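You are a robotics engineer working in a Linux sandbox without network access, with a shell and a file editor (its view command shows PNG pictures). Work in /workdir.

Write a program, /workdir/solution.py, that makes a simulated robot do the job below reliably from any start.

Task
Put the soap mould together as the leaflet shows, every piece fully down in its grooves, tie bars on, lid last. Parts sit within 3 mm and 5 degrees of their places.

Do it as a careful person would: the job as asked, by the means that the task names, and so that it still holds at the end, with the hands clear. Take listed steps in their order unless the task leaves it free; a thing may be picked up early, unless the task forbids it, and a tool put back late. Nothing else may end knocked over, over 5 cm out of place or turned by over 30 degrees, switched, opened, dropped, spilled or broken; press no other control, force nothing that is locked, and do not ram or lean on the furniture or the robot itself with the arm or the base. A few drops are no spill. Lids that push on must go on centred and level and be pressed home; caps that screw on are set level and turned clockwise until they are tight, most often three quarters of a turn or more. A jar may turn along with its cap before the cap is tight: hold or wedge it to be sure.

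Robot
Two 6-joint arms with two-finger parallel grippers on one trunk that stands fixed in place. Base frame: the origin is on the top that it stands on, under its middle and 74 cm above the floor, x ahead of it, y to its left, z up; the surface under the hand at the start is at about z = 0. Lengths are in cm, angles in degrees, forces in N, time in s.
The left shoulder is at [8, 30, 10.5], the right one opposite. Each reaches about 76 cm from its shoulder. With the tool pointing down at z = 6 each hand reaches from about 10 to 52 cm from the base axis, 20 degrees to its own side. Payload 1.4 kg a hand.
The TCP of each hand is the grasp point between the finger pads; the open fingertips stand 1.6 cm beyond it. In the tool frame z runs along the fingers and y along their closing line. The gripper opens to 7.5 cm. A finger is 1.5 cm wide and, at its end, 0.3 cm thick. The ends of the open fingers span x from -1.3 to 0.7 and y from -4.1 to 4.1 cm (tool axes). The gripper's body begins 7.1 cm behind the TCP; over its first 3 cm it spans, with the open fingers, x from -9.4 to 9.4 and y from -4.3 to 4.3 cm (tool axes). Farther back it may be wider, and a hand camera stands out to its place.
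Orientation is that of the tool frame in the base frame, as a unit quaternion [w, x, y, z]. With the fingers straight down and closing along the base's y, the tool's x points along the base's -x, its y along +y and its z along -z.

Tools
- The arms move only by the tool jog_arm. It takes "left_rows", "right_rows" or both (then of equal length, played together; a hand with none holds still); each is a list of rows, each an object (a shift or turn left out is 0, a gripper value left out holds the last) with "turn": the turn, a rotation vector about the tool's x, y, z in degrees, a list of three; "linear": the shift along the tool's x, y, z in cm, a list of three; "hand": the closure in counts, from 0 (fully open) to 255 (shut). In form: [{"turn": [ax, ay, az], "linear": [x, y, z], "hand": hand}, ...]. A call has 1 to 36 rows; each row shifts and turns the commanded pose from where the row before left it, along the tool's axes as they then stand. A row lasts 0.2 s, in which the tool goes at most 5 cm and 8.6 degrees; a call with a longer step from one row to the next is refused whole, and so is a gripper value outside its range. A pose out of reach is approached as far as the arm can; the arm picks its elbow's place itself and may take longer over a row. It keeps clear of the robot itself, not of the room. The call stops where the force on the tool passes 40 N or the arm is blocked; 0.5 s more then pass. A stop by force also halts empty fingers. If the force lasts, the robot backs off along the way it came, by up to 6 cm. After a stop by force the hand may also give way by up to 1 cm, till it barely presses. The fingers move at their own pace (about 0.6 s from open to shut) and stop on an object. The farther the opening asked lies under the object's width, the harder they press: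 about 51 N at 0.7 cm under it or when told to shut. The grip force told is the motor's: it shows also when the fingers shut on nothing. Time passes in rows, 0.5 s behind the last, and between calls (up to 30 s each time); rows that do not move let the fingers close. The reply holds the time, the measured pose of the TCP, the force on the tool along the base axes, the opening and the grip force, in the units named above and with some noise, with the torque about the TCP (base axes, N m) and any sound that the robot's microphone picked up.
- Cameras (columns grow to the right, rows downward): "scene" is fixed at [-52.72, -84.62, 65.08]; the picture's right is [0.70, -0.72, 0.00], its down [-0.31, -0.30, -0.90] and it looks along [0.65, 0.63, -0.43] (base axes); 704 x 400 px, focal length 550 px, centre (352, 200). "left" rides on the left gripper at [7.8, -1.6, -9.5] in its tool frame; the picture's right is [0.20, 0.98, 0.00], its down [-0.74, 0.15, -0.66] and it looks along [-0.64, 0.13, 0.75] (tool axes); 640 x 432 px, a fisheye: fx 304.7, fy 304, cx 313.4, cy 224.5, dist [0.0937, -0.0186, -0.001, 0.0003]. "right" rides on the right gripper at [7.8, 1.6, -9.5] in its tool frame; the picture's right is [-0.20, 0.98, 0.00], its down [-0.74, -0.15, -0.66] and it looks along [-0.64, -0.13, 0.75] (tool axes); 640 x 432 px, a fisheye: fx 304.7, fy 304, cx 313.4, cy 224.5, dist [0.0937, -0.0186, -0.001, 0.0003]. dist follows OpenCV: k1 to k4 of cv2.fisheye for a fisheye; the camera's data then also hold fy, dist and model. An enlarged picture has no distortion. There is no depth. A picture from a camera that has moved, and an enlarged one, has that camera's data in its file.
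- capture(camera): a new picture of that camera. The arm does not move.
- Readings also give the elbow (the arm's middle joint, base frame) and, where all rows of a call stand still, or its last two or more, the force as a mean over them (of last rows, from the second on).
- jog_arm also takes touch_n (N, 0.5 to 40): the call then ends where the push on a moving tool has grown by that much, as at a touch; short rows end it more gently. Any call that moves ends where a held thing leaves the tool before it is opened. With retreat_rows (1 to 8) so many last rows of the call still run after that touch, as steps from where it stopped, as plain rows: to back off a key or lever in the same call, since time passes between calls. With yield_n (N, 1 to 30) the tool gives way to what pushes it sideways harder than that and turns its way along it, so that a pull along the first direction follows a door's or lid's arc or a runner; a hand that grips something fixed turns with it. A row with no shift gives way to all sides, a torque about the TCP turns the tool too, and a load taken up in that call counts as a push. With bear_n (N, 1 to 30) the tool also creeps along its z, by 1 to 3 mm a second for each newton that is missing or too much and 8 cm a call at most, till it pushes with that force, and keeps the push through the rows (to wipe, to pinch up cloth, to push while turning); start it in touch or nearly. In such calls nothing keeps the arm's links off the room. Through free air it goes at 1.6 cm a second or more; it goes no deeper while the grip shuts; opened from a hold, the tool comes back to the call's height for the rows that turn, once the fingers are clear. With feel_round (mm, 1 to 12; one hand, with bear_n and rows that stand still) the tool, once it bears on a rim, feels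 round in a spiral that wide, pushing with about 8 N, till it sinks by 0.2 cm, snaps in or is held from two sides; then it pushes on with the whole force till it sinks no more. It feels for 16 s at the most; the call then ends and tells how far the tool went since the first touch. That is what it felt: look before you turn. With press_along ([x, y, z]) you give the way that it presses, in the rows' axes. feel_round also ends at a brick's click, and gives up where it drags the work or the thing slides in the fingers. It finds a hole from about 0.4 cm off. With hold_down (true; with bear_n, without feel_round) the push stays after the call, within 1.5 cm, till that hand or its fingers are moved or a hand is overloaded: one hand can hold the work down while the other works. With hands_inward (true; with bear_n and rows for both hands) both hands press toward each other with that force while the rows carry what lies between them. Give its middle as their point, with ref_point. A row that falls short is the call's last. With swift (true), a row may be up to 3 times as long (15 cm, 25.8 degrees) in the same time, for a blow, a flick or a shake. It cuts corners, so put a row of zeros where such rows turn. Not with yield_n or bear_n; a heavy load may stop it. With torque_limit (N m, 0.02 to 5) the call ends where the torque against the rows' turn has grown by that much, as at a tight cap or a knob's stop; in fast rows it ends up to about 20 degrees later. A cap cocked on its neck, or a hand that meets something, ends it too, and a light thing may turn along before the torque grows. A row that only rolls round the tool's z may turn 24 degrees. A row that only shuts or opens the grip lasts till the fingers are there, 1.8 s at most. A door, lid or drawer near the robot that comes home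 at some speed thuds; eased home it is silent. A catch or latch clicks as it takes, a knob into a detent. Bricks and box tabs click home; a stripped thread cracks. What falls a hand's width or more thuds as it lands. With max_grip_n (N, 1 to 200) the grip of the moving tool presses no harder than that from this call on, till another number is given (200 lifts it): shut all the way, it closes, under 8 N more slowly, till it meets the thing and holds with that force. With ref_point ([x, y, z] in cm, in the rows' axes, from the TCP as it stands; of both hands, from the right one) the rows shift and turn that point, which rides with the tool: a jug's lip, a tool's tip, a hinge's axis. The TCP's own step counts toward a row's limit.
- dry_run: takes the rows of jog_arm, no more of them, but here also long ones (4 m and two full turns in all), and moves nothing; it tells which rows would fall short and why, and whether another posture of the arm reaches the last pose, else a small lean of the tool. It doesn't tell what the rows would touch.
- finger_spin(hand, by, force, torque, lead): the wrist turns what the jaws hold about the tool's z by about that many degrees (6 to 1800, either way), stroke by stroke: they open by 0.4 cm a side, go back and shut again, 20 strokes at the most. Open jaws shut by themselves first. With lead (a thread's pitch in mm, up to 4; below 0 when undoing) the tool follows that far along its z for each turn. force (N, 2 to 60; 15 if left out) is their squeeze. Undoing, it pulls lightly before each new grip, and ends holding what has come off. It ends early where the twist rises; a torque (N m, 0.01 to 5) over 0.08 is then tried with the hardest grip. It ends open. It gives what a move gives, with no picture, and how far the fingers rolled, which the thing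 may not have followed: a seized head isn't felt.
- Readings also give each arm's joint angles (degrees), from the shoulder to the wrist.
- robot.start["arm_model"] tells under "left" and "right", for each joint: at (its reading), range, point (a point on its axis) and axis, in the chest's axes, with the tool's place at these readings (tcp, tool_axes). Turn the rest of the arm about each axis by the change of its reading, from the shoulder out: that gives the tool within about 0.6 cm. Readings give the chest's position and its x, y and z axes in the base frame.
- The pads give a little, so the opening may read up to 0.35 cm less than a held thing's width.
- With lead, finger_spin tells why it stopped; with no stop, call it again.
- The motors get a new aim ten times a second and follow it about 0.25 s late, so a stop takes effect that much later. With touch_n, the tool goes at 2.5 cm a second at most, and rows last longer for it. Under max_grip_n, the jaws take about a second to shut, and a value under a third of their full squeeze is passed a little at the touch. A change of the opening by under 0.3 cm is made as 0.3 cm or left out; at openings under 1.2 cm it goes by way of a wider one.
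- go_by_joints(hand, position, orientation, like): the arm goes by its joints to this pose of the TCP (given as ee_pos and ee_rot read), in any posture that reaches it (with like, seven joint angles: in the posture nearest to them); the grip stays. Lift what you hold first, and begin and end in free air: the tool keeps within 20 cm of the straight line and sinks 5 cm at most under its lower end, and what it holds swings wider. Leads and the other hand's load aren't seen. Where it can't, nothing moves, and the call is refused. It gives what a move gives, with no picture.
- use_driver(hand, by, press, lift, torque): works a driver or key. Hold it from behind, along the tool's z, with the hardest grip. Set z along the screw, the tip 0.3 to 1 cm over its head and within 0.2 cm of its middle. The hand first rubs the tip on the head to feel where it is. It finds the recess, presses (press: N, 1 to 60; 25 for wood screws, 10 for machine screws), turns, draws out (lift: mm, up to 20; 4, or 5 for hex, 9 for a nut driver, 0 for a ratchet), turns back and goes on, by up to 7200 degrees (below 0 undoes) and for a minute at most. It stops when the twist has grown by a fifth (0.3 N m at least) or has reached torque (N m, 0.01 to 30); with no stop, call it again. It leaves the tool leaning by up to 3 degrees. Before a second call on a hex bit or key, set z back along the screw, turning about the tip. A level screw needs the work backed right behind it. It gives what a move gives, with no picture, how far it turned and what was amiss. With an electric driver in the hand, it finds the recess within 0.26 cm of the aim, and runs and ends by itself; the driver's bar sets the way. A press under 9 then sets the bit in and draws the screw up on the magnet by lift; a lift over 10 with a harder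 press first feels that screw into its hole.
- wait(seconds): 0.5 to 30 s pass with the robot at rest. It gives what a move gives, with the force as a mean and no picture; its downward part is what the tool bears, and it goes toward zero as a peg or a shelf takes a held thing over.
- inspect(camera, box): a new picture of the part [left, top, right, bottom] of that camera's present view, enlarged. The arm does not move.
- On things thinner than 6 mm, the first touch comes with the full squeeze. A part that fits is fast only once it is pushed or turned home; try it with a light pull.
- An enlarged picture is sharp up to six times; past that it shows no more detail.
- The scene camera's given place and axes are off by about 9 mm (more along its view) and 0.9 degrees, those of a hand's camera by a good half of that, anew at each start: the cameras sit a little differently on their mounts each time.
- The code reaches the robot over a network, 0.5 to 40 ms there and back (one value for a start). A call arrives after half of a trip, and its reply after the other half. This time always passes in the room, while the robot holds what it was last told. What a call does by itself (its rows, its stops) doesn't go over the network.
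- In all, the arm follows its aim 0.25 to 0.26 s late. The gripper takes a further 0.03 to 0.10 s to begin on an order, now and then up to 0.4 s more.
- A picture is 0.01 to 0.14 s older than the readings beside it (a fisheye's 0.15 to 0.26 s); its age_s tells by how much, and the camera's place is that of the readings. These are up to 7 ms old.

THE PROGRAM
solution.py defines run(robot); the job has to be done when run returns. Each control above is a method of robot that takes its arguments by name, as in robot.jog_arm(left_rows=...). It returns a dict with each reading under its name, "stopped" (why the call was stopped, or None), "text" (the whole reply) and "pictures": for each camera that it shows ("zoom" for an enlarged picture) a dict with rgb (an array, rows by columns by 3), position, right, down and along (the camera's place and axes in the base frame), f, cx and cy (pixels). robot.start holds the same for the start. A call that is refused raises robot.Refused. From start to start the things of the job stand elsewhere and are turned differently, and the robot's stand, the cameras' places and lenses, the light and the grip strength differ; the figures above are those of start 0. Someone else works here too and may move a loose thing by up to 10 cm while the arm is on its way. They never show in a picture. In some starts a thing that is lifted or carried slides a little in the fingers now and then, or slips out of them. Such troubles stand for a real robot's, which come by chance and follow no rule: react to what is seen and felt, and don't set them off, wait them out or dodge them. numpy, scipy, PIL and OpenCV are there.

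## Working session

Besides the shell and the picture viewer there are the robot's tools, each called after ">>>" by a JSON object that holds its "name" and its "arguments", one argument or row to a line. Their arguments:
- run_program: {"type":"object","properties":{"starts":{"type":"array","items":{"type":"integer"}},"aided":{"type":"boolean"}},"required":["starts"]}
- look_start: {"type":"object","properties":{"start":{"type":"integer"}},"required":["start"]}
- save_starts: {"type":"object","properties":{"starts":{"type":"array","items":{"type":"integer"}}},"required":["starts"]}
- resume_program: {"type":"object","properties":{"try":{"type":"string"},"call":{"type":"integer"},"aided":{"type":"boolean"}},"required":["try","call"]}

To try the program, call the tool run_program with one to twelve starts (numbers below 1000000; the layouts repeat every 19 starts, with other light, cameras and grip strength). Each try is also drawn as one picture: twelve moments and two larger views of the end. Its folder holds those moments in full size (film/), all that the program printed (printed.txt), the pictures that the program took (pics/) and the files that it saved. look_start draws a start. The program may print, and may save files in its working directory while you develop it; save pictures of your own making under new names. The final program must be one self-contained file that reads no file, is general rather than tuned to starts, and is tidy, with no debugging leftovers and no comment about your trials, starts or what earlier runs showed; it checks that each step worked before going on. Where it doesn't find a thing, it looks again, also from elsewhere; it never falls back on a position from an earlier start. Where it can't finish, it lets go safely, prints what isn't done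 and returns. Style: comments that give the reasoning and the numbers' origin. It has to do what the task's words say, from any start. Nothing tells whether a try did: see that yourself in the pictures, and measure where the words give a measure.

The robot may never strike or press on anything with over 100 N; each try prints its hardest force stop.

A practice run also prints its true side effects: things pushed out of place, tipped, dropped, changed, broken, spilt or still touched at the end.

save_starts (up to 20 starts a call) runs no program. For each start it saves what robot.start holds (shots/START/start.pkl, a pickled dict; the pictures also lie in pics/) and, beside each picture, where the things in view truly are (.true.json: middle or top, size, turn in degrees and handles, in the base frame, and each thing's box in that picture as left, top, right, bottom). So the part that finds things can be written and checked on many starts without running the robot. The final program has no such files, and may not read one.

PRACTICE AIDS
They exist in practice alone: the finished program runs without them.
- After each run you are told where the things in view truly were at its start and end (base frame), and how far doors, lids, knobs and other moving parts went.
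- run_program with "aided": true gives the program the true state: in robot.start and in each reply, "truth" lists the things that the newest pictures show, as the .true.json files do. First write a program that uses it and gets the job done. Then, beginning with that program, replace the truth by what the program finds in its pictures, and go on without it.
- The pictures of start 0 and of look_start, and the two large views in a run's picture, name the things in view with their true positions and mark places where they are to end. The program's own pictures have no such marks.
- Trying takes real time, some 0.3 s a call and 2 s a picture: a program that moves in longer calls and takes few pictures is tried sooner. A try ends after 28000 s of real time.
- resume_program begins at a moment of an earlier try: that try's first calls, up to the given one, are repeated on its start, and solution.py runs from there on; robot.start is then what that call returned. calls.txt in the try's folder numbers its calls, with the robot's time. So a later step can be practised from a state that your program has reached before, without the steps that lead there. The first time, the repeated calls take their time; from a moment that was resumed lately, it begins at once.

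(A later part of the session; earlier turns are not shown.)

```bash
cd /workdir && cat src/f_find.py src/g_seat.py
```

```text
# ---------------------------------------------------------------- finding things
# A thing is first sought by its colour and outline in a plan of the table. The edge fit then
# has to confirm the find, which also rules out the drawings on the leaflet.

CELL = 0.5
PLAN = np.dstack(np.meshgrid(np.arange(2, 68, CELL), np.arange(-64, 66, CELL)))


def ramp(value, low, high):
    return np.clip((value - low) / (high - low), 0, 1)


def evidence(tones, paint):
    """From -1 to 1: how much log colours, taken relative to the grey fingers, speak for a paint.
    Each ramp lies about half way between that paint and its nearest rival in PAINT."""
    red, green, blue = np.moveaxis(tones, -1, 0)
    is_red = ramp(red - 2 * green + blue, 0.22, 0.42)
    is_wood = ramp(red - blue, 0.29, 0.39) * (1 - is_red)
    is_white = ramp(green, 0.4, 0.6) * (1 - ramp(np.abs(red - blue), 0.08, 0.14))
    if paint == 'blue':  # what lies on a board doesn't speak against it
        return 2 * ramp(blue - red, 0.12, 0.28) - 1 + np.maximum(is_red + is_wood, is_white)
    return 2 * {'red': is_red, 'white': is_white}.get(paint, is_wood) - 1


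class Plan:
    """A picture's evidence for a paint, leaving out what known things explain or hide."""

    def __init__(self, world, picture, camera, paint):
        self.picture, self.camera, self.stride = picture, camera, 3
        pixels = np.dstack(np.meshgrid(*[np.arange(0.0, n, self.stride) for n in picture.size]))
        rays, things = picture.rays(pixels.reshape(-1, 2)) @ camera[:3, :3].T, world.known()
        reach, label, expected = trace(things, [thing.pose for thing in things], camera[:3, 3], rays)
        met = camera[:3, 3] + reach[:, None] * rays
        tones = np.log(picture.colours(pixels).reshape(-1, 3) + 2)
        grey = np.log(PAINT['grip'])
        fingers = (label > 0) & (expected == grey).all(1)  # they tell the camera's colour cast
        values = evidence(tones - np.median(tones[fingers], 0), paint) * (evidence(expected - grey, paint) < 0.5)
        self.values = values.reshape(pixels.shape[:2]).astype(np.float32)
        self.cover = cv2.dilate(met[:, 2].reshape(pixels.shape[:2]).astype(np.float32), np.ones((3, 3)))

    def level(self, height):
        """The evidence on a level plane; 0 where the picture tells nothing."""
        seen = apply(inv(self.camera), np.dstack([PLAN, np.full(PLAN.shape[:2], height)]))
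        pixels = self.picture.project(seen)
        values, cover = (cv2.remap(a, (pixels / self.stride).astype(np.float32), None, cv2.INTER_LINEAR)
                         for a in (self.values, self.cover))
        return values * (self.picture.shows(pixels) & (cover < height + 2) & (np.linalg.norm(seen, axis=2) < 60))

    def rectangles(self, size, height, count=5):
        """The best places for a rectangle that is painted inside and not round about."""
        level, rim = self.level(height), np.clip(min(size) / 4, 1.0, 2.5)
        half = int(np.hypot(*(size / 2 + rim)) / CELL) + 1
        cells = CELL * np.dstack(np.meshgrid(*[np.arange(-half, half + 1)] * 2))
        angles, scores = np.arange(-90.0, 90.0, 4.0), []
        for angle in angles:
            outside = (np.abs(cells @ turn(z=angle)[:2, :2]) - size / 2).max(2)
            inner = ramp(-outside, -CELL / 2, CELL / 2)
            ring = ramp(-outside, -rim - CELL / 2, -rim + CELL / 2) - inner
            kernel = inner / inner.sum() - 0.5 * ring / ring.sum()
            scores.append(cv2.filter2D(level, -1, kernel, borderType=cv2.BORDER_CONSTANT))
        scores, places = np.array(scores), []
        while len(places) < count and scores.max() > 0.15:
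            k, row, column = np.unravel_index(scores.argmax(), scores.shape)
            places.append(shift(*PLAN[row, column]) @ turn(z=angles[k]))
            near = np.linalg.norm(PLAN - PLAN[row, column], axis=2) < rim + 1
            scores[(np.abs(wrap(angles - angles[k], 180)) < 20)[:, None, None] & near] = -1
        return places


def unrest(thing):
    """How far a thing is from lying at rest (cm): inside something else, or with its middle beside what bears it."""
    world, family = thing.world, thing.family()
    points, middle = apply(thing.pose, thing.shape.points[::3]), apply(thing.pose, thing.shape.middle)
    borne = points[(points[:, 2] < 0.4) | (world.distances(points - 0.4 * UP, family) < 0), :2]
    if not len(borne) or world.room([middle], family) < 0:
        return np.inf
    beside = -cv2.pointPolygonTest(cv2.convexHull(borne.astype(np.float32)), tuple(middle[:2]), True)
    return max(2 * beside, -points[:, 2].min(), -world.room(points, family))


def toppled(thing, foot, sign):
    """The pose in which a thin part comes to rest when it falls over from this foot, or None if it can't stand there."""
    points, rest = thing.shape.points[::5], None
    for angle in range(0, 91, 3):
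        leaning = foot @ shift(z=thing.shape.size[1] / 2 * np.sin(angle * DEG)) @ turn(x=sign * angle)
        if thing.world.room(apply(leaning, points), [thing]) < -0.1:
            break
        rest = leaning
    return rest


def discover(hand, picture, thing, lies, rests, guesses=()):
    """Seeks a thing in a picture: near some guessed poses, and by its colour in each of the ways that
    it may lie (turns of its own axes) and rest (a height, and how much that is in doubt, as it is
    for a thing that slants over an edge)."""
    world = hand.world
    thing.forget()
    plan = Plan(world, picture, hand.camera.pose, thing.paint)

    def attempt(guess, doubt):
        thing.put(None, guess, np.abs(carry(pose((inv(guess) @ upright(guess))[:3, :3]))) @ doubt)
        return Fit(world, hand.camera, [picture], thing.family()).search(pixels=10).refine()

    def explained():
        fit = Fit(world, hand.camera, [picture], world.known()).refine((1.8,))
        fit.undo()
        share, count = fit.support()
        return count * (share - 0.55)

    def merit(fit, rests_already):
        """What the thing adds to the edges that are explained: edges taken from its neighbours don't count.
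        An end of it has to show. And as one picture hardly tells a higher thing from a nearer one,
        it has to rest on something."""
        (found, lengthwise), gain = fit.hits(thing.family()), 0
        if found.sum() > 0.65 * len(found) and (found & ~lengthwise).sum() >= 4:
            likely = 1 if rests_already else ramp(unrest(thing), 1.0, 0.25)
            gain = likely and likely * (explained() - without - 0.1 * fit.step @ fit.step)
        fit.undo()
        return gain

    without, doubt = explained(), spread(0.7, 0.4, 0.15, 3, 1, 3)
    finds = [(merit(attempt(guess, doubt), True), guess, doubt) for guess in guesses]
    for lie in lies:
        low, high = np.sort(apply(lie, thing.shape.body), 0)
        for height, play in rests:
            lying, doubt = shift(*-(low + high)[:2] / 2, height - low[2]) @ lie, spread(1.0, 1.0, play, 5 * play, 5 * play, 3)
            for place in plan.rectangles((high - low)[:2], height + 0.75 * (high - low)[2]):
                # A slanting pose has more freedom to fit, so it has to fit better.
                finds.append((merit(attempt(place @ lying, doubt), False) * (1 - play / 2.5), place @ lying, doubt))
    best = max(finds, key=lambda find: find[0], default=[0])
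    thing.forget()
    if best[0] > 0.5 * thing.shape.size.sum():
        attempt(*best[1:]).accept()
    return thing.known
# ---------------------------------------------------------------- putting a held part into its place
# The arm is too soft to slide a part that it presses on, and a blocked part must not be forced.
# So a part is lined up by eye just above its place and lowered lightly. If it doesn't sink, it
# is lifted and tried again a little aside. A slant lets one corner go in before the other.


class Seating:
    """Poses are the held part's in the frame of its seat, both turned so that x points away from
    the camera: the part has a far end at +x and a near end at -x."""

    def __init__(self, job, hand, seat, half, attempt):
        self.job, self.hand, self.part, self.seat, self.attempt = job, hand, hand.held, seat, attempt
        self.flip = turn(z=180 * (self.part.local[0, 0] > 0))
        self.far, self.middle, self.near = np.outer([half, 0, -half], [1, 0, 0])
        self.in_view = True  # whether the pictures show enough of the part to tell a slip
        self.seen = None  # the command at the last look

    def now(self, tool=None):
        return inv(self.seat()) @ (self.hand.pose if tool is None else tool) @ self.part.local @ self.flip

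    def at(self, end):
        return apply(self.now(), end)

    def tool(self, target):
        return self.seat() @ target @ self.flip @ inv(self.part.local)

    def slanted(self, end, x, z, slant, far_y=0.0, near_y=0.0):
        """The pose with this end moved by x and z, the far end sloping down, and the ends moved aside."""
        aside = shift(y=(far_y + near_y) / 2) @ turn(z=(far_y - near_y) / (2 * self.far[0]) / DEG)
        return aside @ shift(end[0] + x, 0, z) @ turn(y=slant) @ shift(-end[0])

    def move(self, *targets, pace):
        self.job.go(self.hand, *map(self.tool, targets), pace=pace)

    def look(self, *ends):
        if self.seen is not self.hand.command:
            self.seen = self.hand.command
            self.job.look_at_mould(self.hand, *[(self.part, apply(self.flip, end)) for end in ends], slips=self.in_view)

    def arrive(self, height):
        """Brings the part high over its place, and makes sure that the mould is still there."""
        for _ in range(3):
            self.job.fly(self.hand, self.tool(height))
            if self.job.base in self.job.look_at_mould(self.hand, slips=True).traced:
                return
            self.job.find_again(self.hand, self.job.base)
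        raise Trouble('the mould does not stay in its place')

    def align(self, target, far_limits, near_limits, ends=()):
        """Corrects till a picture shows both ends within their limits of the target, or for a while."""
        def errors(tool):
            now = self.now(tool)
            off = apply(now, [self.far, self.near]) - apply(target, [self.far, self.near])
            return np.r_[(off / [far_limits, near_limits]).ravel(), now[2, 1] / (1.3 * DEG)]
        self.hand.steer(lambda tool: errors(tool) / 1.5, 3)
        for _ in range(4):
            self.look(*ends)
            done = np.abs(errors(self.hand.pose)).max() < 1
            self.hand.steer(errors)
            if done:
                return

    def hover(self, target):
        self.job.check(self.hand, self.hand.hop(self.hand.solve(self.tool(target), self.hand.joints)[0]))

    def sinks(self, end, rim, *steps):
        """Lowers the part from where it is, and tells whether this end got 5 mm under the rim.
        Friction alone may hold it back by 7 mm, so an end that is half way there is led farther."""
        targets = [step @ self.now() for step in steps]
        for path in (targets, [shift(z=-0.5) @ targets[-1]]):
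            self.move(*path, pace=0.4)
            if self.at(end)[2] < rim - 0.2:
                self.look()  # the readings don't show it if the part has turned in the fingers
            if not rim - 0.5 < self.at(end)[2] < rim - 0.2:
                break
        return self.at(end)[2] < rim - 0.5

    def down(self):
        """Lowers a part that has entered, in steps. It is led 3 mm too far, which the soft arm turns into a few newtons."""
        for wiggle in (0.0, 1.5, -1.5):
            height = self.now()[2, 3]
            for z in np.linspace(height, -0.3, int(max(height, 0) / 1.8) + 2)[1:]:
                self.move(shift(z=z) @ turn(y=wiggle), pace=0.5)
                if self.now()[2, 3] > z + 0.8:
                    break
            else:
                return
            self.move(shift(z=0.5) @ self.now(), pace=0.3)


def seat_side(seating):
    """The far corner goes into the groove short of its end. Sliding it up to that end brings the
    near corner over the groove, and the walls guide the lower edge as it comes level."""
    s, rim = seating, BASE_SIZE[2] - GROOVE_FLOOR
    s.arrive(s.slanted(s.far, -0.8, rim + 4, 4))
    for y in (0, 0.06, -0.06, 0, 0.12, -0.12, 0.18, -0.18):  # steps under the 1 mm of play
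        above = s.slanted(s.far, -0.8, rim + 0.7, 4, y, y)
        s.hover(above)
        s.align(above, (0.4, 0.035, 0.3), (0.4, 0.15, 0.6))
        if s.sinks(s.far, rim, shift(z=-rim - 0.5)):
            break
    else:
        return False
    for push in (0.3, 0.6, 0.9):
        s.move(s.slanted(s.far, push, 0.2, 4), s.slanted(s.far, push, 0.1, 1), s.slanted(s.far, 0.1, -0.2, 0), pace=0.3)
        s.look()
        if s.at(s.near)[2] < rim - 0.5:
            return True
        s.move(s.slanted(s.far, 0.0, 0.0, 4), pace=0.4)
    return False


def seat_plate(seating):
    """The far corner goes into its slot first. The loose far side then leans away by up to 5 mm,
    which leaves the near corner a wide way in, 3 mm short of its slot's bottom."""
    s, rim = seating, MOULD_TOP - BASE_SIZE[2]
    s.arrive(shift(z=rim + 3))
    # A corner that was too far back may have sunk beside the side, so a new attempt begins farther ahead.
    for x, y in ((0, 0), (0, 0.07), (-0.25, -0.07), (-0.25, 0.03), (-0.1, 0.14), (-0.1, -0.14), (-0.45, 0)):
        above = s.slanted(s.far, x - 0.2 + 0.2 * (s.attempt % 2), rim + 0.5, 10, y, y)
        s.hover(above)
        s.align(above, (0.13, 0.04, 0.25), (0.3, 0.1, 0.5), [s.far])
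        if s.sinks(s.far, rim, shift(z=-1.1), shift(0.3 - x, 0, -1.65)):
            break
    else:
        return False
    s.in_view, far_y = False, y
    for k, (x, y) in enumerate(((0, 0), (0, 0.07), (0.25, -0.07), (0.4, 0.02), (0.25, 0.14), (0.25, -0.14))):
        above = s.slanted(s.near, x + 0.25, rim + 0.5, 10, far_y, y)
        if k:
            s.hover(above)
        s.align(above, (1.0, 0.1, 0.7), (1.0, 0.04, 0.4))
        if s.sinks(s.near, rim, shift(z=-1.5)):
            s.move(s.slanted(s.near, 0.1, rim - 2.2, 0), pace=0.4)
            return True
    return False


def seat_tie(seating):
    """The pins' chamfers catch a hole from 2 mm off, so the bar goes onto both at once."""
    s, rim = seating, GROOVE_FLOOR + PIN_TOP - MOULD_TOP
    s.arrive(shift(z=rim + 3))
    for x, y in ((0, 0), (-0.2, 0), (0.2, 0), (0, 0.15), (0, -0.15), (-0.4, 0), (0.4, 0)):
        above = shift(x, y, rim + 0.5)
        s.hover(above)
        s.align(above, (0.1, 0.07, 0.3), (0.1, 0.07, 0.3))
        if s.sinks(s.middle, rim, shift(z=-1.6)):
            return True
    return False


def seat_lid(seating):
    """The tie bars leave the lid 3 mm at each end, and the mould leaves its plug 2 mm all round."""
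    s, rim = seating, TIE_SIZE[2]
    s.arrive(shift(z=rim + 3))
    for x in (0, 0.2, -0.2):
        above = shift(x, 0, rim + 0.6)
        s.hover(above)
        s.align(above, (0.1, 0.1, 0.3), (0.1, 0.1, 0.3))
        if s.sinks(s.middle, rim, shift(z=-1.5)):
            return True
    return False
```

```bash
cd /workdir && cat src/h_scene.py src/i_take.py
```

```text
# ---------------------------------------------------------------- the table and what is on it

SKY = 11.6  # the highest things, the pins, reach up to 10.6
LEAFLET_X = 49.0  # where the leaflet may begin
STILL, HALF_TURN, ON_EDGE = np.eye(4), turn(z=180), turn(x=90)
IN_HAND = spread(0.5, 0.05, 0.35, 0.4, 4, 0.4)  # the pads hold a part's faces, but it may slide along them
ON_EDGES = IN_HAND[[0, 2, 1, 3, 5, 4]]  # the same where they hold its top and bottom
ON_KNOB = spread(0.4, 0.4, 0.35, 4, 4, 5)  # a round knob squares nothing up


def by_edges(part):
    """Whether a held part has its top and bottom between the pads."""
    return abs(part.local[1, 2]) > 0.7


class Scene:
    """The things, and how the hands move over them and look at them."""

    def __init__(self, robot):
        self.world = world = World()
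        self.left, self.right = Hand(world, robot, 'left'), Hand(world, robot, 'right')
        for hand in (self.left, self.right):  # the fingers in view tell how the camera sits
            Fit(world, hand.camera, [Picture(robot.start['pictures'][hand.side])], hand.fingers).search().refine().accept()

        def parts(count, name, shape, paint):
            return [Thing(world, name, shape, paint) for _ in range(count)]
        self.base = Thing(world, 'base', base_shape(), 'beech')
        self.stand, self.rack = Thing(world, 'stand', stand_shape(), 'blue'), Thing(world, 'rack', rack_shape(), 'blue')
        self.lid = Thing(world, 'lid', lid_shape(), 'pine')
        self.sides = parts(2, 'side', side_shape(), 'pine')
        self.ends = parts(2, 'end board', plain(END_SIZE, 'beech', glare=0.7), 'beech')
        self.dividers = parts(5, 'divider', plain(DIVIDER_SIZE, 'white', bevel=0.06), 'white')
        self.ties = parts(2, 'tie bar', plain(TIE_SIZE, 'red', bevel=0.08), 'red')
        # The holders' slots, measured like the parts; the pictures have to confirm what stands in them.
        for side, y, facing in zip(self.sides, STAND_Y, (HALF_TURN, STILL)):
            side.put(self.stand, shift(0, y, BOARD_TOP) @ facing, spread(0.3, 0.1, 0.02, 0.3, 0.1, 0.3))
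        for plate, x in zip(self.dividers + self.ends, RACK_X):
            plate.put(self.rack, shift(x, RACK_Y, BOARD_TOP) @ turn(z=90), spread(0.1, 0.1, 0.02, 0.5, 0.1, 0.5))
        self.thin = self.sides + self.dividers + self.ends
        # Where each part can be put down. The rack's block is empty by the time that a tie bar is taken.
        self.homes = {part: (part.parent, part.rest) for part in self.thin}
        self.homes.update({tie: (self.rack, shift(0, RACK_Y, HOLDER_TOP)) for tie in self.ties})
        self.homes[self.lid] = self.stand, shift(0, -5.8, BOARD_TOP)
        self.handled = set()

    # ---- moving

    def other(self, hand):
        return self.right if hand is self.left else self.left

    def go(self, hand, *poses, **options):
        self.check(hand, hand.line(*poses, **options))

    def check(self, hand, stopped):
        if hand.held and hand.opening < hand.width / 2:
            part, hand.held = hand.held, None
            part.put(None, upright(part.pose), np.zeros(6))
            raise Slip(f'the {part.name} slipped out')
        if stopped:
            raise Trouble(f'the {hand.side} arm was stopped ({stopped})')

    def raised(self, hand, tool):
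        """This pose, lifted till the hand and its load pass over everything."""
        lowest = min(tool[2, 3] - 1.8, apply(tool, BODY)[:, 2].min())
        if hand.held:
            corners = apply(tool @ hand.held.local, hand.held.shape.corners)
            lowest = min(lowest, corners[:, 2].min() - 1.0)  # it may sink in the grip
        return shift(z=max(SKY + 2 * (self.lid.parent is self.base) - lowest, 0)) @ tool

    def rise(self, hand):
        if self.raised(hand, hand.pose)[2, 3] > hand.pose[2, 3] + 0.5:
            self.go(hand, self.raised(hand, hand.pose))

    def fly(self, hand, goal, opening=None):
        self.rise(hand)
        self.check(hand, hand.swing(self.raised(hand, goal), opening=opening))
        if hand.pose[2, 3] > goal[2, 3] + 1:
            self.go(hand, goal)
        hand.trim()

    def outlook(self, hand, bearing):
        """From here the camera sees the table from about 12 to 50 cm out."""
        return shift(*hand.points[0, :2]) @ turn(z=bearing) @ shift(17, 0, 20) @ aimed(15)

    def park(self, hand):
        self.fly(hand, self.outlook(hand, 20 if hand is self.left else -20), FULL_OPENING)

    def vantages(self, hand, spot, count):
        """So many poses within reach that show a spot of the table well, from different directions."""
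        out = np.asarray(spot)[:2] - hand.points[0, :2]
        bearing = np.arctan2(out[1], out[0]) / DEG
        poses = [shift(*spot[:2]) @ turn(z=bearing + angle) @ shift(-back, 0, 18) @ aimed(lean)
                 for back, lean in ((6, 10), (1, 3), (12, 22)) for angle in (0, 50, -50, 90, -90)]
        if np.linalg.norm(out) < 23:
            poses = [shift(*hand.points[0, :2]) @ turn(z=bearing + angle) @ shift(14, 0, 16) @ aimed(7) for angle in (0, 25, -25)]
        return [p for p in poses if p[0, 3] < LEAFLET_X and hand.reaches(p)][:count]

    # ---- looking

    def seek(self, hand, things, poses, guesses=()):
        """Looks from these poses (None: from where the hand is) till all the things are found."""
        for view in poses:
            if view is not None:
                self.fly(hand, self.raised(hand, view), None if hand.held else FULL_OPENING)
            picture = hand.capture()
            hand.look(picture=picture)
            if all(thing.known or discover(hand, picture, thing, *self.ways_to_lie(thing), guesses) for thing in things):
                return True
        return False

    def ways_to_lie(self, thing):
        if thing in (self.base, self.stand, self.rack):
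            return [STILL] if thing is self.base else [STILL, HALF_TURN], [(0, 0.02)]
        rests = [(0, 0.1), (BOARD_TOP, 0.1), (BOARD_TOP / 2, 0.8)] + [(HOLDER_TOP, 0.4)] * (thing in self.handled)
        if thing in self.sides:  # its outline doesn't tell which way it faces; only its falls do
            return [], []
        return [STILL] if thing is self.lid else [STILL, ON_EDGE], rests

    def falls(self, part):
        """The poses that a thin part may have come to from its last one: in its slot wholly, by a corner
        or not at all, or fallen over from a foot up to 5 cm aside. It may have struck its neighbours."""
        for other in self.thin:
            if other.parent in (self.stand, self.rack):
                other.loosen(spread(0.03, 0.05, 0, 3, 0, 0.3))
        board, home = self.homes[part]
        depth = HOLDER_TOP - BOARD_TOP
        tilt = depth / part.shape.size[0] / DEG
        poses = [part.pose] + [board.pose @ home @ shift(z=z) @ turn(y=angle)
                               for z, angle in ((0, 0), (depth, 0), (depth / 2, tilt), (depth / 2, -tilt))]
        for y in np.arange(-5, 5.1, 0.7):
            for sign in (-1, 1):
                ends = [toppled(part, upright(part.pose) @ shift(0, y, z), sign) for z in (0, BOARD_TOP, HOLDER_TOP)]
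                poses += [end for end in ends if end is not None and end[2, 2] < 0.99][:1]
        return poses

    def survey(self):
        left, right = self.left, self.right
        for hand, things, bearings in ((left, [self.base], (-50, -70, -30)), (left, [self.stand, self.lid], (20, 0, 35, -20)),
                                       (right, [self.base], (55,)), (right, [self.rack], (0, 15, -15))):
            if not self.seek(hand, things, [self.outlook(hand, bearing) for bearing in bearings]):
                raise Trouble('not found: ' + ', '.join(thing.name for thing in things if not thing.known))

    def find_again(self, hand, thing):
        """Seeks a thing from where the hand is, round its last place, and then over all of the table
        that the hand overlooks."""
        sign = 1 if hand is self.left else -1
        views = [None, *self.vantages(hand, thing.pose[:2, 3], 3)] if thing.known else []
        views += [view for x, y in ((18, 37), (35, 40), (50, 36), (35, 52), (32, 15), (32, -5), (15, 12))
                  for view in self.vantages(hand, (x, sign * y), 2)]
        last, guesses = (thing.parent, thing.rest), self.falls(thing) if thing in self.thin else []
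        thing.forget()
        if not self.seek(hand, [thing], views, guesses):
            thing.put(*last, np.zeros(6))  # good enough for letting go
            raise Trouble(f'the {thing.name} was not found')

    def reconsider(self, hand, picture, part, guesses, doubt):
        """Moves a part to the best of some guesses, if that fits the picture clearly better than
        its present pose does. It is fitted by itself, as the many edges behind it would drown that."""
        world = self.world

        def attempt(guess):
            part.put(part.parent, guess, doubt)
            return Fit(world, hand.camera, [picture], [part]).search(tries=600).refine()

        def merit(fit):
            share, count = fit.support()
            fit.undo()
            return count * (share - 0.5)
        fit = Fit(world, hand.camera, [picture], [part]).refine((3.0, 1.8))
        share, count = fit.support()
        least = merit(fit) + 0.1 * count + 5
        if share > 0.85:
            return
        before = part.rest, world.state.copy(), world.cover.copy()
        merits = [merit(attempt(guess)) for guess in guesses]
        if max(merits) > least:
            attempt(guesses[np.argmax(merits)]).accept()
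        else:
            part.rest, world.state, world.cover = before

    def look_in_hand(self, hand, picture):
        """A held part may have sunk and tipped between the pads."""
        guesses = [pose(p=-drop * hand.pose[2, :3]) @ turn(y=tilt) @ hand.gripped
                   for drop in (0.2, 0.8, 1.4) for tilt in (0, -7, 7, -14, 14)]
        self.reconsider(hand, picture, hand.held, guesses, self.play_in_hand(hand.held))

    def play_in_hand(self, part):
        return ON_KNOB if part is self.lid else ON_EDGES if by_edges(part) else IN_HAND

    def look_at_mould(self, hand, *spots, slips=False):
        """Everything that the held part touches gives way a little, so each look starts with new doubt."""
        self.base.loosen(spread(0.05, 0.05, 0, 0, 0, 0.15))
        for side in self.sides:
            if side.parent is self.base:
                side.loosen(spread(0.03, 0.02, 0, 1, 0, 0.05))
        picture = hand.capture()
        if slips:
            self.look_in_hand(hand, picture)
        return hand.look(*spots, size=5, picture=picture)


# ---------------------------------------------------------------- taking and letting go

MEETING = np.array([33.0, 0.0, 25.0])  # 40 cm from both arms' feet, and half a gripper's width over the pins
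TIP = 1.6  # from the tool's centre to the fingers' ends


class Handling(Scene):
    """Gets parts into the fingers, however they lie. A grasp is the tool's pose in a part's axes."""

    def approach(self, hand, thing, grasp, opening):
        """Brings the open fingers round a thing in stages. False if it is no longer where it was."""
        def errors(height, tool):
            return to_twist(inv(shift(z=height) @ thing.pose @ grasp) @ tool) / spread(0.35, 0.15, 0.3, 1.2, 1.5, 1.2)
        self.fly(hand, self.raised(hand, shift(z=8) @ thing.pose @ grasp), opening)
        for height, pace in ((8, 2), (3.8, 2), (0, 1)):
            goal = shift(z=height) @ thing.pose @ grasp
            self.go(hand, goal, pace=pace)
            note('  reached',height,tw(inv(goal)@hand.pose),'%.2f'%(hand.pose[2, 3]-goal[2, 3]))
            if hand.pose[2, 3] > goal[2, 3] + (1.5 if height else 0.7):  # more than friction explains
                return False
            hand.trim()
            if thing.parent is None:
                thing.loosen(spread(0.15, 0.15, 0.03, 0.3, 0.3, 0.7))
            fit = hand.look()
            if thing not in fit.traced or height and not fit.confirms(thing):
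                return False
            if height < 8:  # the fingers have to be in line before they pass the thing's top
                hand.steer(lambda tool: errors(height, tool) / (2 if height else 1), 2)
        return True

    def width(self, part, grasp):
        return KNOB_WIDTH if part is self.lid else part.shape.size[np.abs(grasp[:3, 1]).argmax()]

    def close(self, hand, width, force=200):
        """Shuts the fingers, and tells whether they hold something this wide; the pads give by 1 mm."""
        hand.grip(0, max_grip_n=force)
        return abs(hand.opening - width + 0.1) < min(0.3, width / 2)

    def withdraw(self, hand, spare, away=6 * UP):
        """Opens the fingers by so much, and draws them away."""
        hand.held = None
        hand.relax()
        hand.grip(min(hand.opening + spare, FULL_OPENING))
        self.go(hand, pose(p=away) @ hand.pose)

    def pinch(self, hand, part, grasp, spare):
        """Tries to close the fingers on a part. Without a grasp, it is moved to where there may be one."""
        if grasp is None:
            return self.nudge(hand, part)
        width = self.width(part, grasp)
        return self.approach(hand, part, grasp, width + spare) and self.close(hand, width)

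    def hold(self, hand, part):
        """Takes note that the fingers have a part. The pads square it up; along them it stays where it was."""
        local = inv(hand.pose) @ part.pose
        if part is not self.lid:
            across = max([*local[:3, :3].T, *-local[:3, :3].T], key=lambda axis: axis[1])
            local = pose(rot(np.cross(across, (0, 1, 0)))) @ local
        local[1, 3] -= apply(local, part.shape.middle)[1]
        if part in self.dividers + self.ends and local[2, 2] > 0:  # a plate has no top or bottom
            local = local @ shift(z=part.shape.size[2]) @ turn(x=180)
        sure = part.parent in (self.stand, self.rack, self.base) or part in self.ties
        part.put(hand, local, np.zeros(6))
        part.loosen(spread(0.15, 0.08, 0.15, 0.7, 1.0, 0.7) if sure else self.play_in_hand(part) / 2)
        hand.held, hand.width, hand.gripped = part, hand.opening, local
        self.handled.add(part)

    def take(self, hand, part, seize):
        """Lifts a part, once seize() has closed the fingers on it. Till then it is sought again and again."""
        for attempt in range(8):
            if part.known and seize():
                break
            if hand.squeeze > 5:
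                self.withdraw(hand, 1.5)
            self.find_again(hand, part.parent if part.parent in (self.stand, self.rack) and not attempt else part)
        else:
            raise Trouble(f'the {part.name} could not be gripped')
        # What stands in a slot is drawn straight out of it.
        stood, holder = part.pose, part.parent
        self.hold(hand, part)
        self.go(hand, shift(z=6.5 if holder is self.base else 2.5) @ (stood @ inv(part.local) if holder else hand.pose), pace=0.8)
        self.rise(hand)
        self.inspect(hand)

    def inspect(self, hand):
        picture = hand.capture()
        self.look_in_hand(hand, picture)
        hand.look(picture=picture)

    def release(self, hand, spare, away=6 * UP):
        """Lets go of the held part where it is."""
        hand.held.put(None, hand.held.pose, spread(0.3, 0.3, 0.3, 2, 2, 2))
        self.withdraw(hand, spare, away)

    def put_back(self, hand, lies=(STILL, HALF_TURN)):
        """Sets the held part down at its home, in the one of these turns that the hand reaches best."""
        part = hand.held
        board, home = self.homes[part]
        places = [board.pose @ home @ shift(*-apply(lie, part.shape.middle)[:2], -apply(lie, part.shape.corners)[:, 2].min()) @ lie
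                  for lie in lies]
        place = min(places, key=lambda place: hand.solve(place @ inv(part.local), margin=5)[1])
        self.fly(hand, shift(z=3) @ place @ inv(part.local))
        self.inspect(hand)
        self.go(hand, *[shift(z=z) @ place @ inv(part.local) for z in (2.5, -0.3)], pace=0.5)
        self.release(hand, 1.2, -6 * hand.pose[:3, 2])

    def best_grasp(self, hand, part, grasps, spare, places=()):
        """The first of these grasps with room for the hand, that reaches the part and one of its places, or None."""
        def fits(grasp, room):
            tools = [shift(z=z) @ part.pose @ grasp for z in (0, 2, 8)]
            opening = spare and min(self.width(part, grasp) + spare, FULL_OPENING)
            return (all(hand.room(tool, opening, [part]) > room for tool in tools)
                    and hand.reaches(*tools, shift(z=SKY + 2 - tools[0][2, 3]) @ tools[0])
                    and (not places or any(hand.reaches(place @ grasp, shift(z=4) @ place @ grasp) for place in places))
                    and hand.clear(tools[0]))
        return next((grasp for room in (0.25, 0.05) for grasp in grasps if fits(grasp, room)), None)

    def top(self, part):
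        """The middle of the face of a lying part that is uppermost, in the part's axes."""
        lie = max((turn(x=angle) for angle in (0, 90, 180, 270)), key=lambda lie: (part.pose @ lie)[2, 2])
        return shift(*part.shape.middle) @ lie @ shift(z=np.abs(lie[:3, 2]) @ part.shape.size / 2)

    def nudge(self, hand, part):
        """Draws a part 3 cm by its top with the shut fingers: away from what is in the way, and to easier reach."""
        top = part.pose @ self.top(part)
        outline = apply(part.pose, part.shape.points[::10]) + 0.3 * UP
        ways = np.array([turn(z=heading(top) + angle)[:3, 0] for angle in range(0, 360, 30)])
        runs = np.cumprod([[self.world.room(outline + length * way, [part]) > -0.2 for length in np.arange(0.5, 5.1, 0.5)]
                           for way in ways], axis=1).sum(1) / 2
        out = (top[:3, 3] - hand.points[0]) * (1, 1, 0)
        wish = runs @ ways / len(ways) + (32 * unit(out) - out) / 15
        way = ways[np.argmax(ways @ wish + runs)]
        # The fingers' lowest corner comes down behind the middle, so that the part doesn't tip.
        touches = [inv(part.pose) @ pose(p=top[:3, 3] - 0.4 * way + 0.6 * UP) @ turn(z=np.arctan2(out[1], out[0]) / DEG + angle)
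                   @ aimed(lean) @ shift(-0.7, 0, -TIP) for lean in (20, 5, 35) for angle in (0, 45, -45, 90, -90)]
        touch = self.best_grasp(hand, part, touches, 0)
        if touch is None:
            raise Trouble(f'the {part.name} lies where the hand cannot take it')
        if self.approach(hand, part, touch, 0):
            pressed = shift(z=-1.1) @ part.pose @ touch
            self.go(hand, pressed, pose(p=3 * way) @ pressed, pace=0.5)
            hand.relax()
            self.rise(hand)
            part.put(None, pose(p=2.5 * way) @ part.pose, np.zeros(6))

    # ---- thin parts that have fallen over

    def take_thin(self, hand, part, grasp, spare):
        """Gets a side or a plate into the hand with this grasp, or with its twin from the other end."""
        def standing():
            return min((grasp, HALF_TURN @ grasp), key=lambda grasp: hand.strain(upright(part.pose) @ grasp))

        def seize():
            lean = np.arcsin(abs(part.pose[2, 1])) / DEG
            if lean < 12:
                return self.pinch(hand, part, standing(), spare)
            return self.erect(hand, part, standing()) if lean < 52 else self.pinch_edges(hand, part)
        self.take(hand, part, seize)
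        if by_edges(part):
            self.turn_in_hand(hand, part, grasp)

    def erect(self, hand, part, grasp):
        """One finger goes down behind the top of a leaning part, and draws it upright over its foot."""
        thick, height = part.shape.size[1:]
        foot, under = shift(z=part.pose[2, 3]) @ upright(part.pose), -np.sign(part.pose[2, 1])
        edge = apply(inv(foot) @ part.pose, (0, under * thick / 2, height))
        hook = shift(0, edge[1] - under * 0.9, edge[2] + 0.5 - apply(grasp, (0.7, 0, TIP))[2]) @ grasp
        hook = inv(part.pose) @ foot @ hook
        if not self.approach(hand, part, hook, thick + 2.2):
            return False
        foot, behind = shift(z=part.pose[2, 3]) @ upright(part.pose), shift(z=-1.4) @ part.pose @ hook
        over = foot @ shift(z=-0.5) @ grasp  # half a centimetre deeper, as the part may drop into its slot
        self.go(hand, behind, blend(behind, shift(z=behind[2, 3] - over[2, 3]) @ over, 0.7), pace=0.4)
        self.go(hand, over, pace=0.3, opening=thick + 0.8)
        part.put(None, foot, np.zeros(6))
        return self.close(hand, thick)

    def pinch_edges(self, hand, part):
        """Takes a lying part by its long edges, with the fingers' very ends on what it lies on."""
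        top = self.top(part)
        grasps = [top @ flip @ shift(along, 0, 0.4 - part.shape.size[1]) @ aimed(lean) @ shift(z=-TIP)
                  for lean in (0, 10, -10, 20, -20) for along in (-2.5, -3.9, 0, 2.5, 3.9) for flip in (STILL, HALF_TURN)]
        grasp, width = self.best_grasp(hand, part, grasps, 1.4), part.shape.size[2]
        if grasp is None:
            return self.nudge(hand, part)
        if not self.approach(hand, part, grasp, min(width + 1.4, FULL_OPENING)):
            return False
        self.go(hand, part.pose @ pose(p=-0.9 * top[:3, 2]) @ grasp, pace=0.3)
        return self.close(hand, width, 15 if part in self.dividers else 200)  # a divider is not to buckle

    def turn_in_hand(self, hand, part, grasp):
        """The other hand holds a part by one end, while this one changes from its edges to its faces."""
        helper = self.other(hand)
        end = min((STILL, HALF_TURN), key=lambda end: (inv(part.local @ end) @ shift(z=-9))[0, 3])
        by_end = end @ shift(*part.shape.middle) @ shift(part.shape.size[0] / 2 - 0.8) @ HALF_TURN @ aimed(90)
        self.pass_over(hand, helper, [by_end, by_end @ HALF_TURN])
        # The fingers keep 15 mm from the helper's; a plate may be taken either way up.
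        end = turn(z=180 * (inv(part.local)[0, 3] < 0))
        ways_up = [STILL, shift(z=part.shape.size[2]) @ turn(x=180)][:1 if part in self.sides else 2]
        self.pass_over(helper, hand, [way @ end @ shift(-0.7) @ grasp for way in ways_up])

    def pass_over(self, giver, taker, grasps):
        """Passes the held part to the other hand, in the turn and with the grasp that strain both arms least."""
        part, given = giver.held, inv(giver.held.local)
        options = []
        for grasp, yaw, roll, pitch in product(grasps, range(0, 360, 30), range(0, 360, 30), (-25, 0, 25)):
            turned = turn(z=yaw) @ turn(y=pitch) @ turn(x=roll)
            place = pose(p=MEETING - apply(turned, (given + grasp)[:3, 3] / 2)) @ turned
            corners, tools = apply(place, part.shape.corners), [(giver, place @ given), (taker, place @ grasp)]
            if (corners[:, 0].max() < LEAFLET_X and corners[:, 2].min() > SKY + 2
                    and all(tool[:3, 2] @ unit(MEETING - hand.points[0] - 30 * UP) > 0.3 for hand, tool in tools)):
                tools.append((taker, place @ grasp @ shift(z=-9)))
                options.append((sum(hand.strain(tool) for hand, tool in tools), place, grasp))
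        _, place, grasp = min(options, key=lambda option: option[0])
        self.fly(giver, place @ given)
        self.inspect(giver)
        self.fly(taker, part.pose @ grasp @ shift(z=-9), 4.5)
        for back in (4, 0):
            taker.trim()
            taker.look()
            self.go(taker, part.pose @ grasp @ shift(z=-back), pace=1)
        if not self.close(taker, part.shape.size[1]):
            self.withdraw(taker, 3, -9 * taker.pose[:3, 2])
            raise Trouble(f'the {part.name} could not be passed from hand to hand')
        self.hold(taker, part)
        self.withdraw(giver, 3, -8 * giver.pose[:3, 2])
        self.park(giver)
        self.inspect(taker)
```

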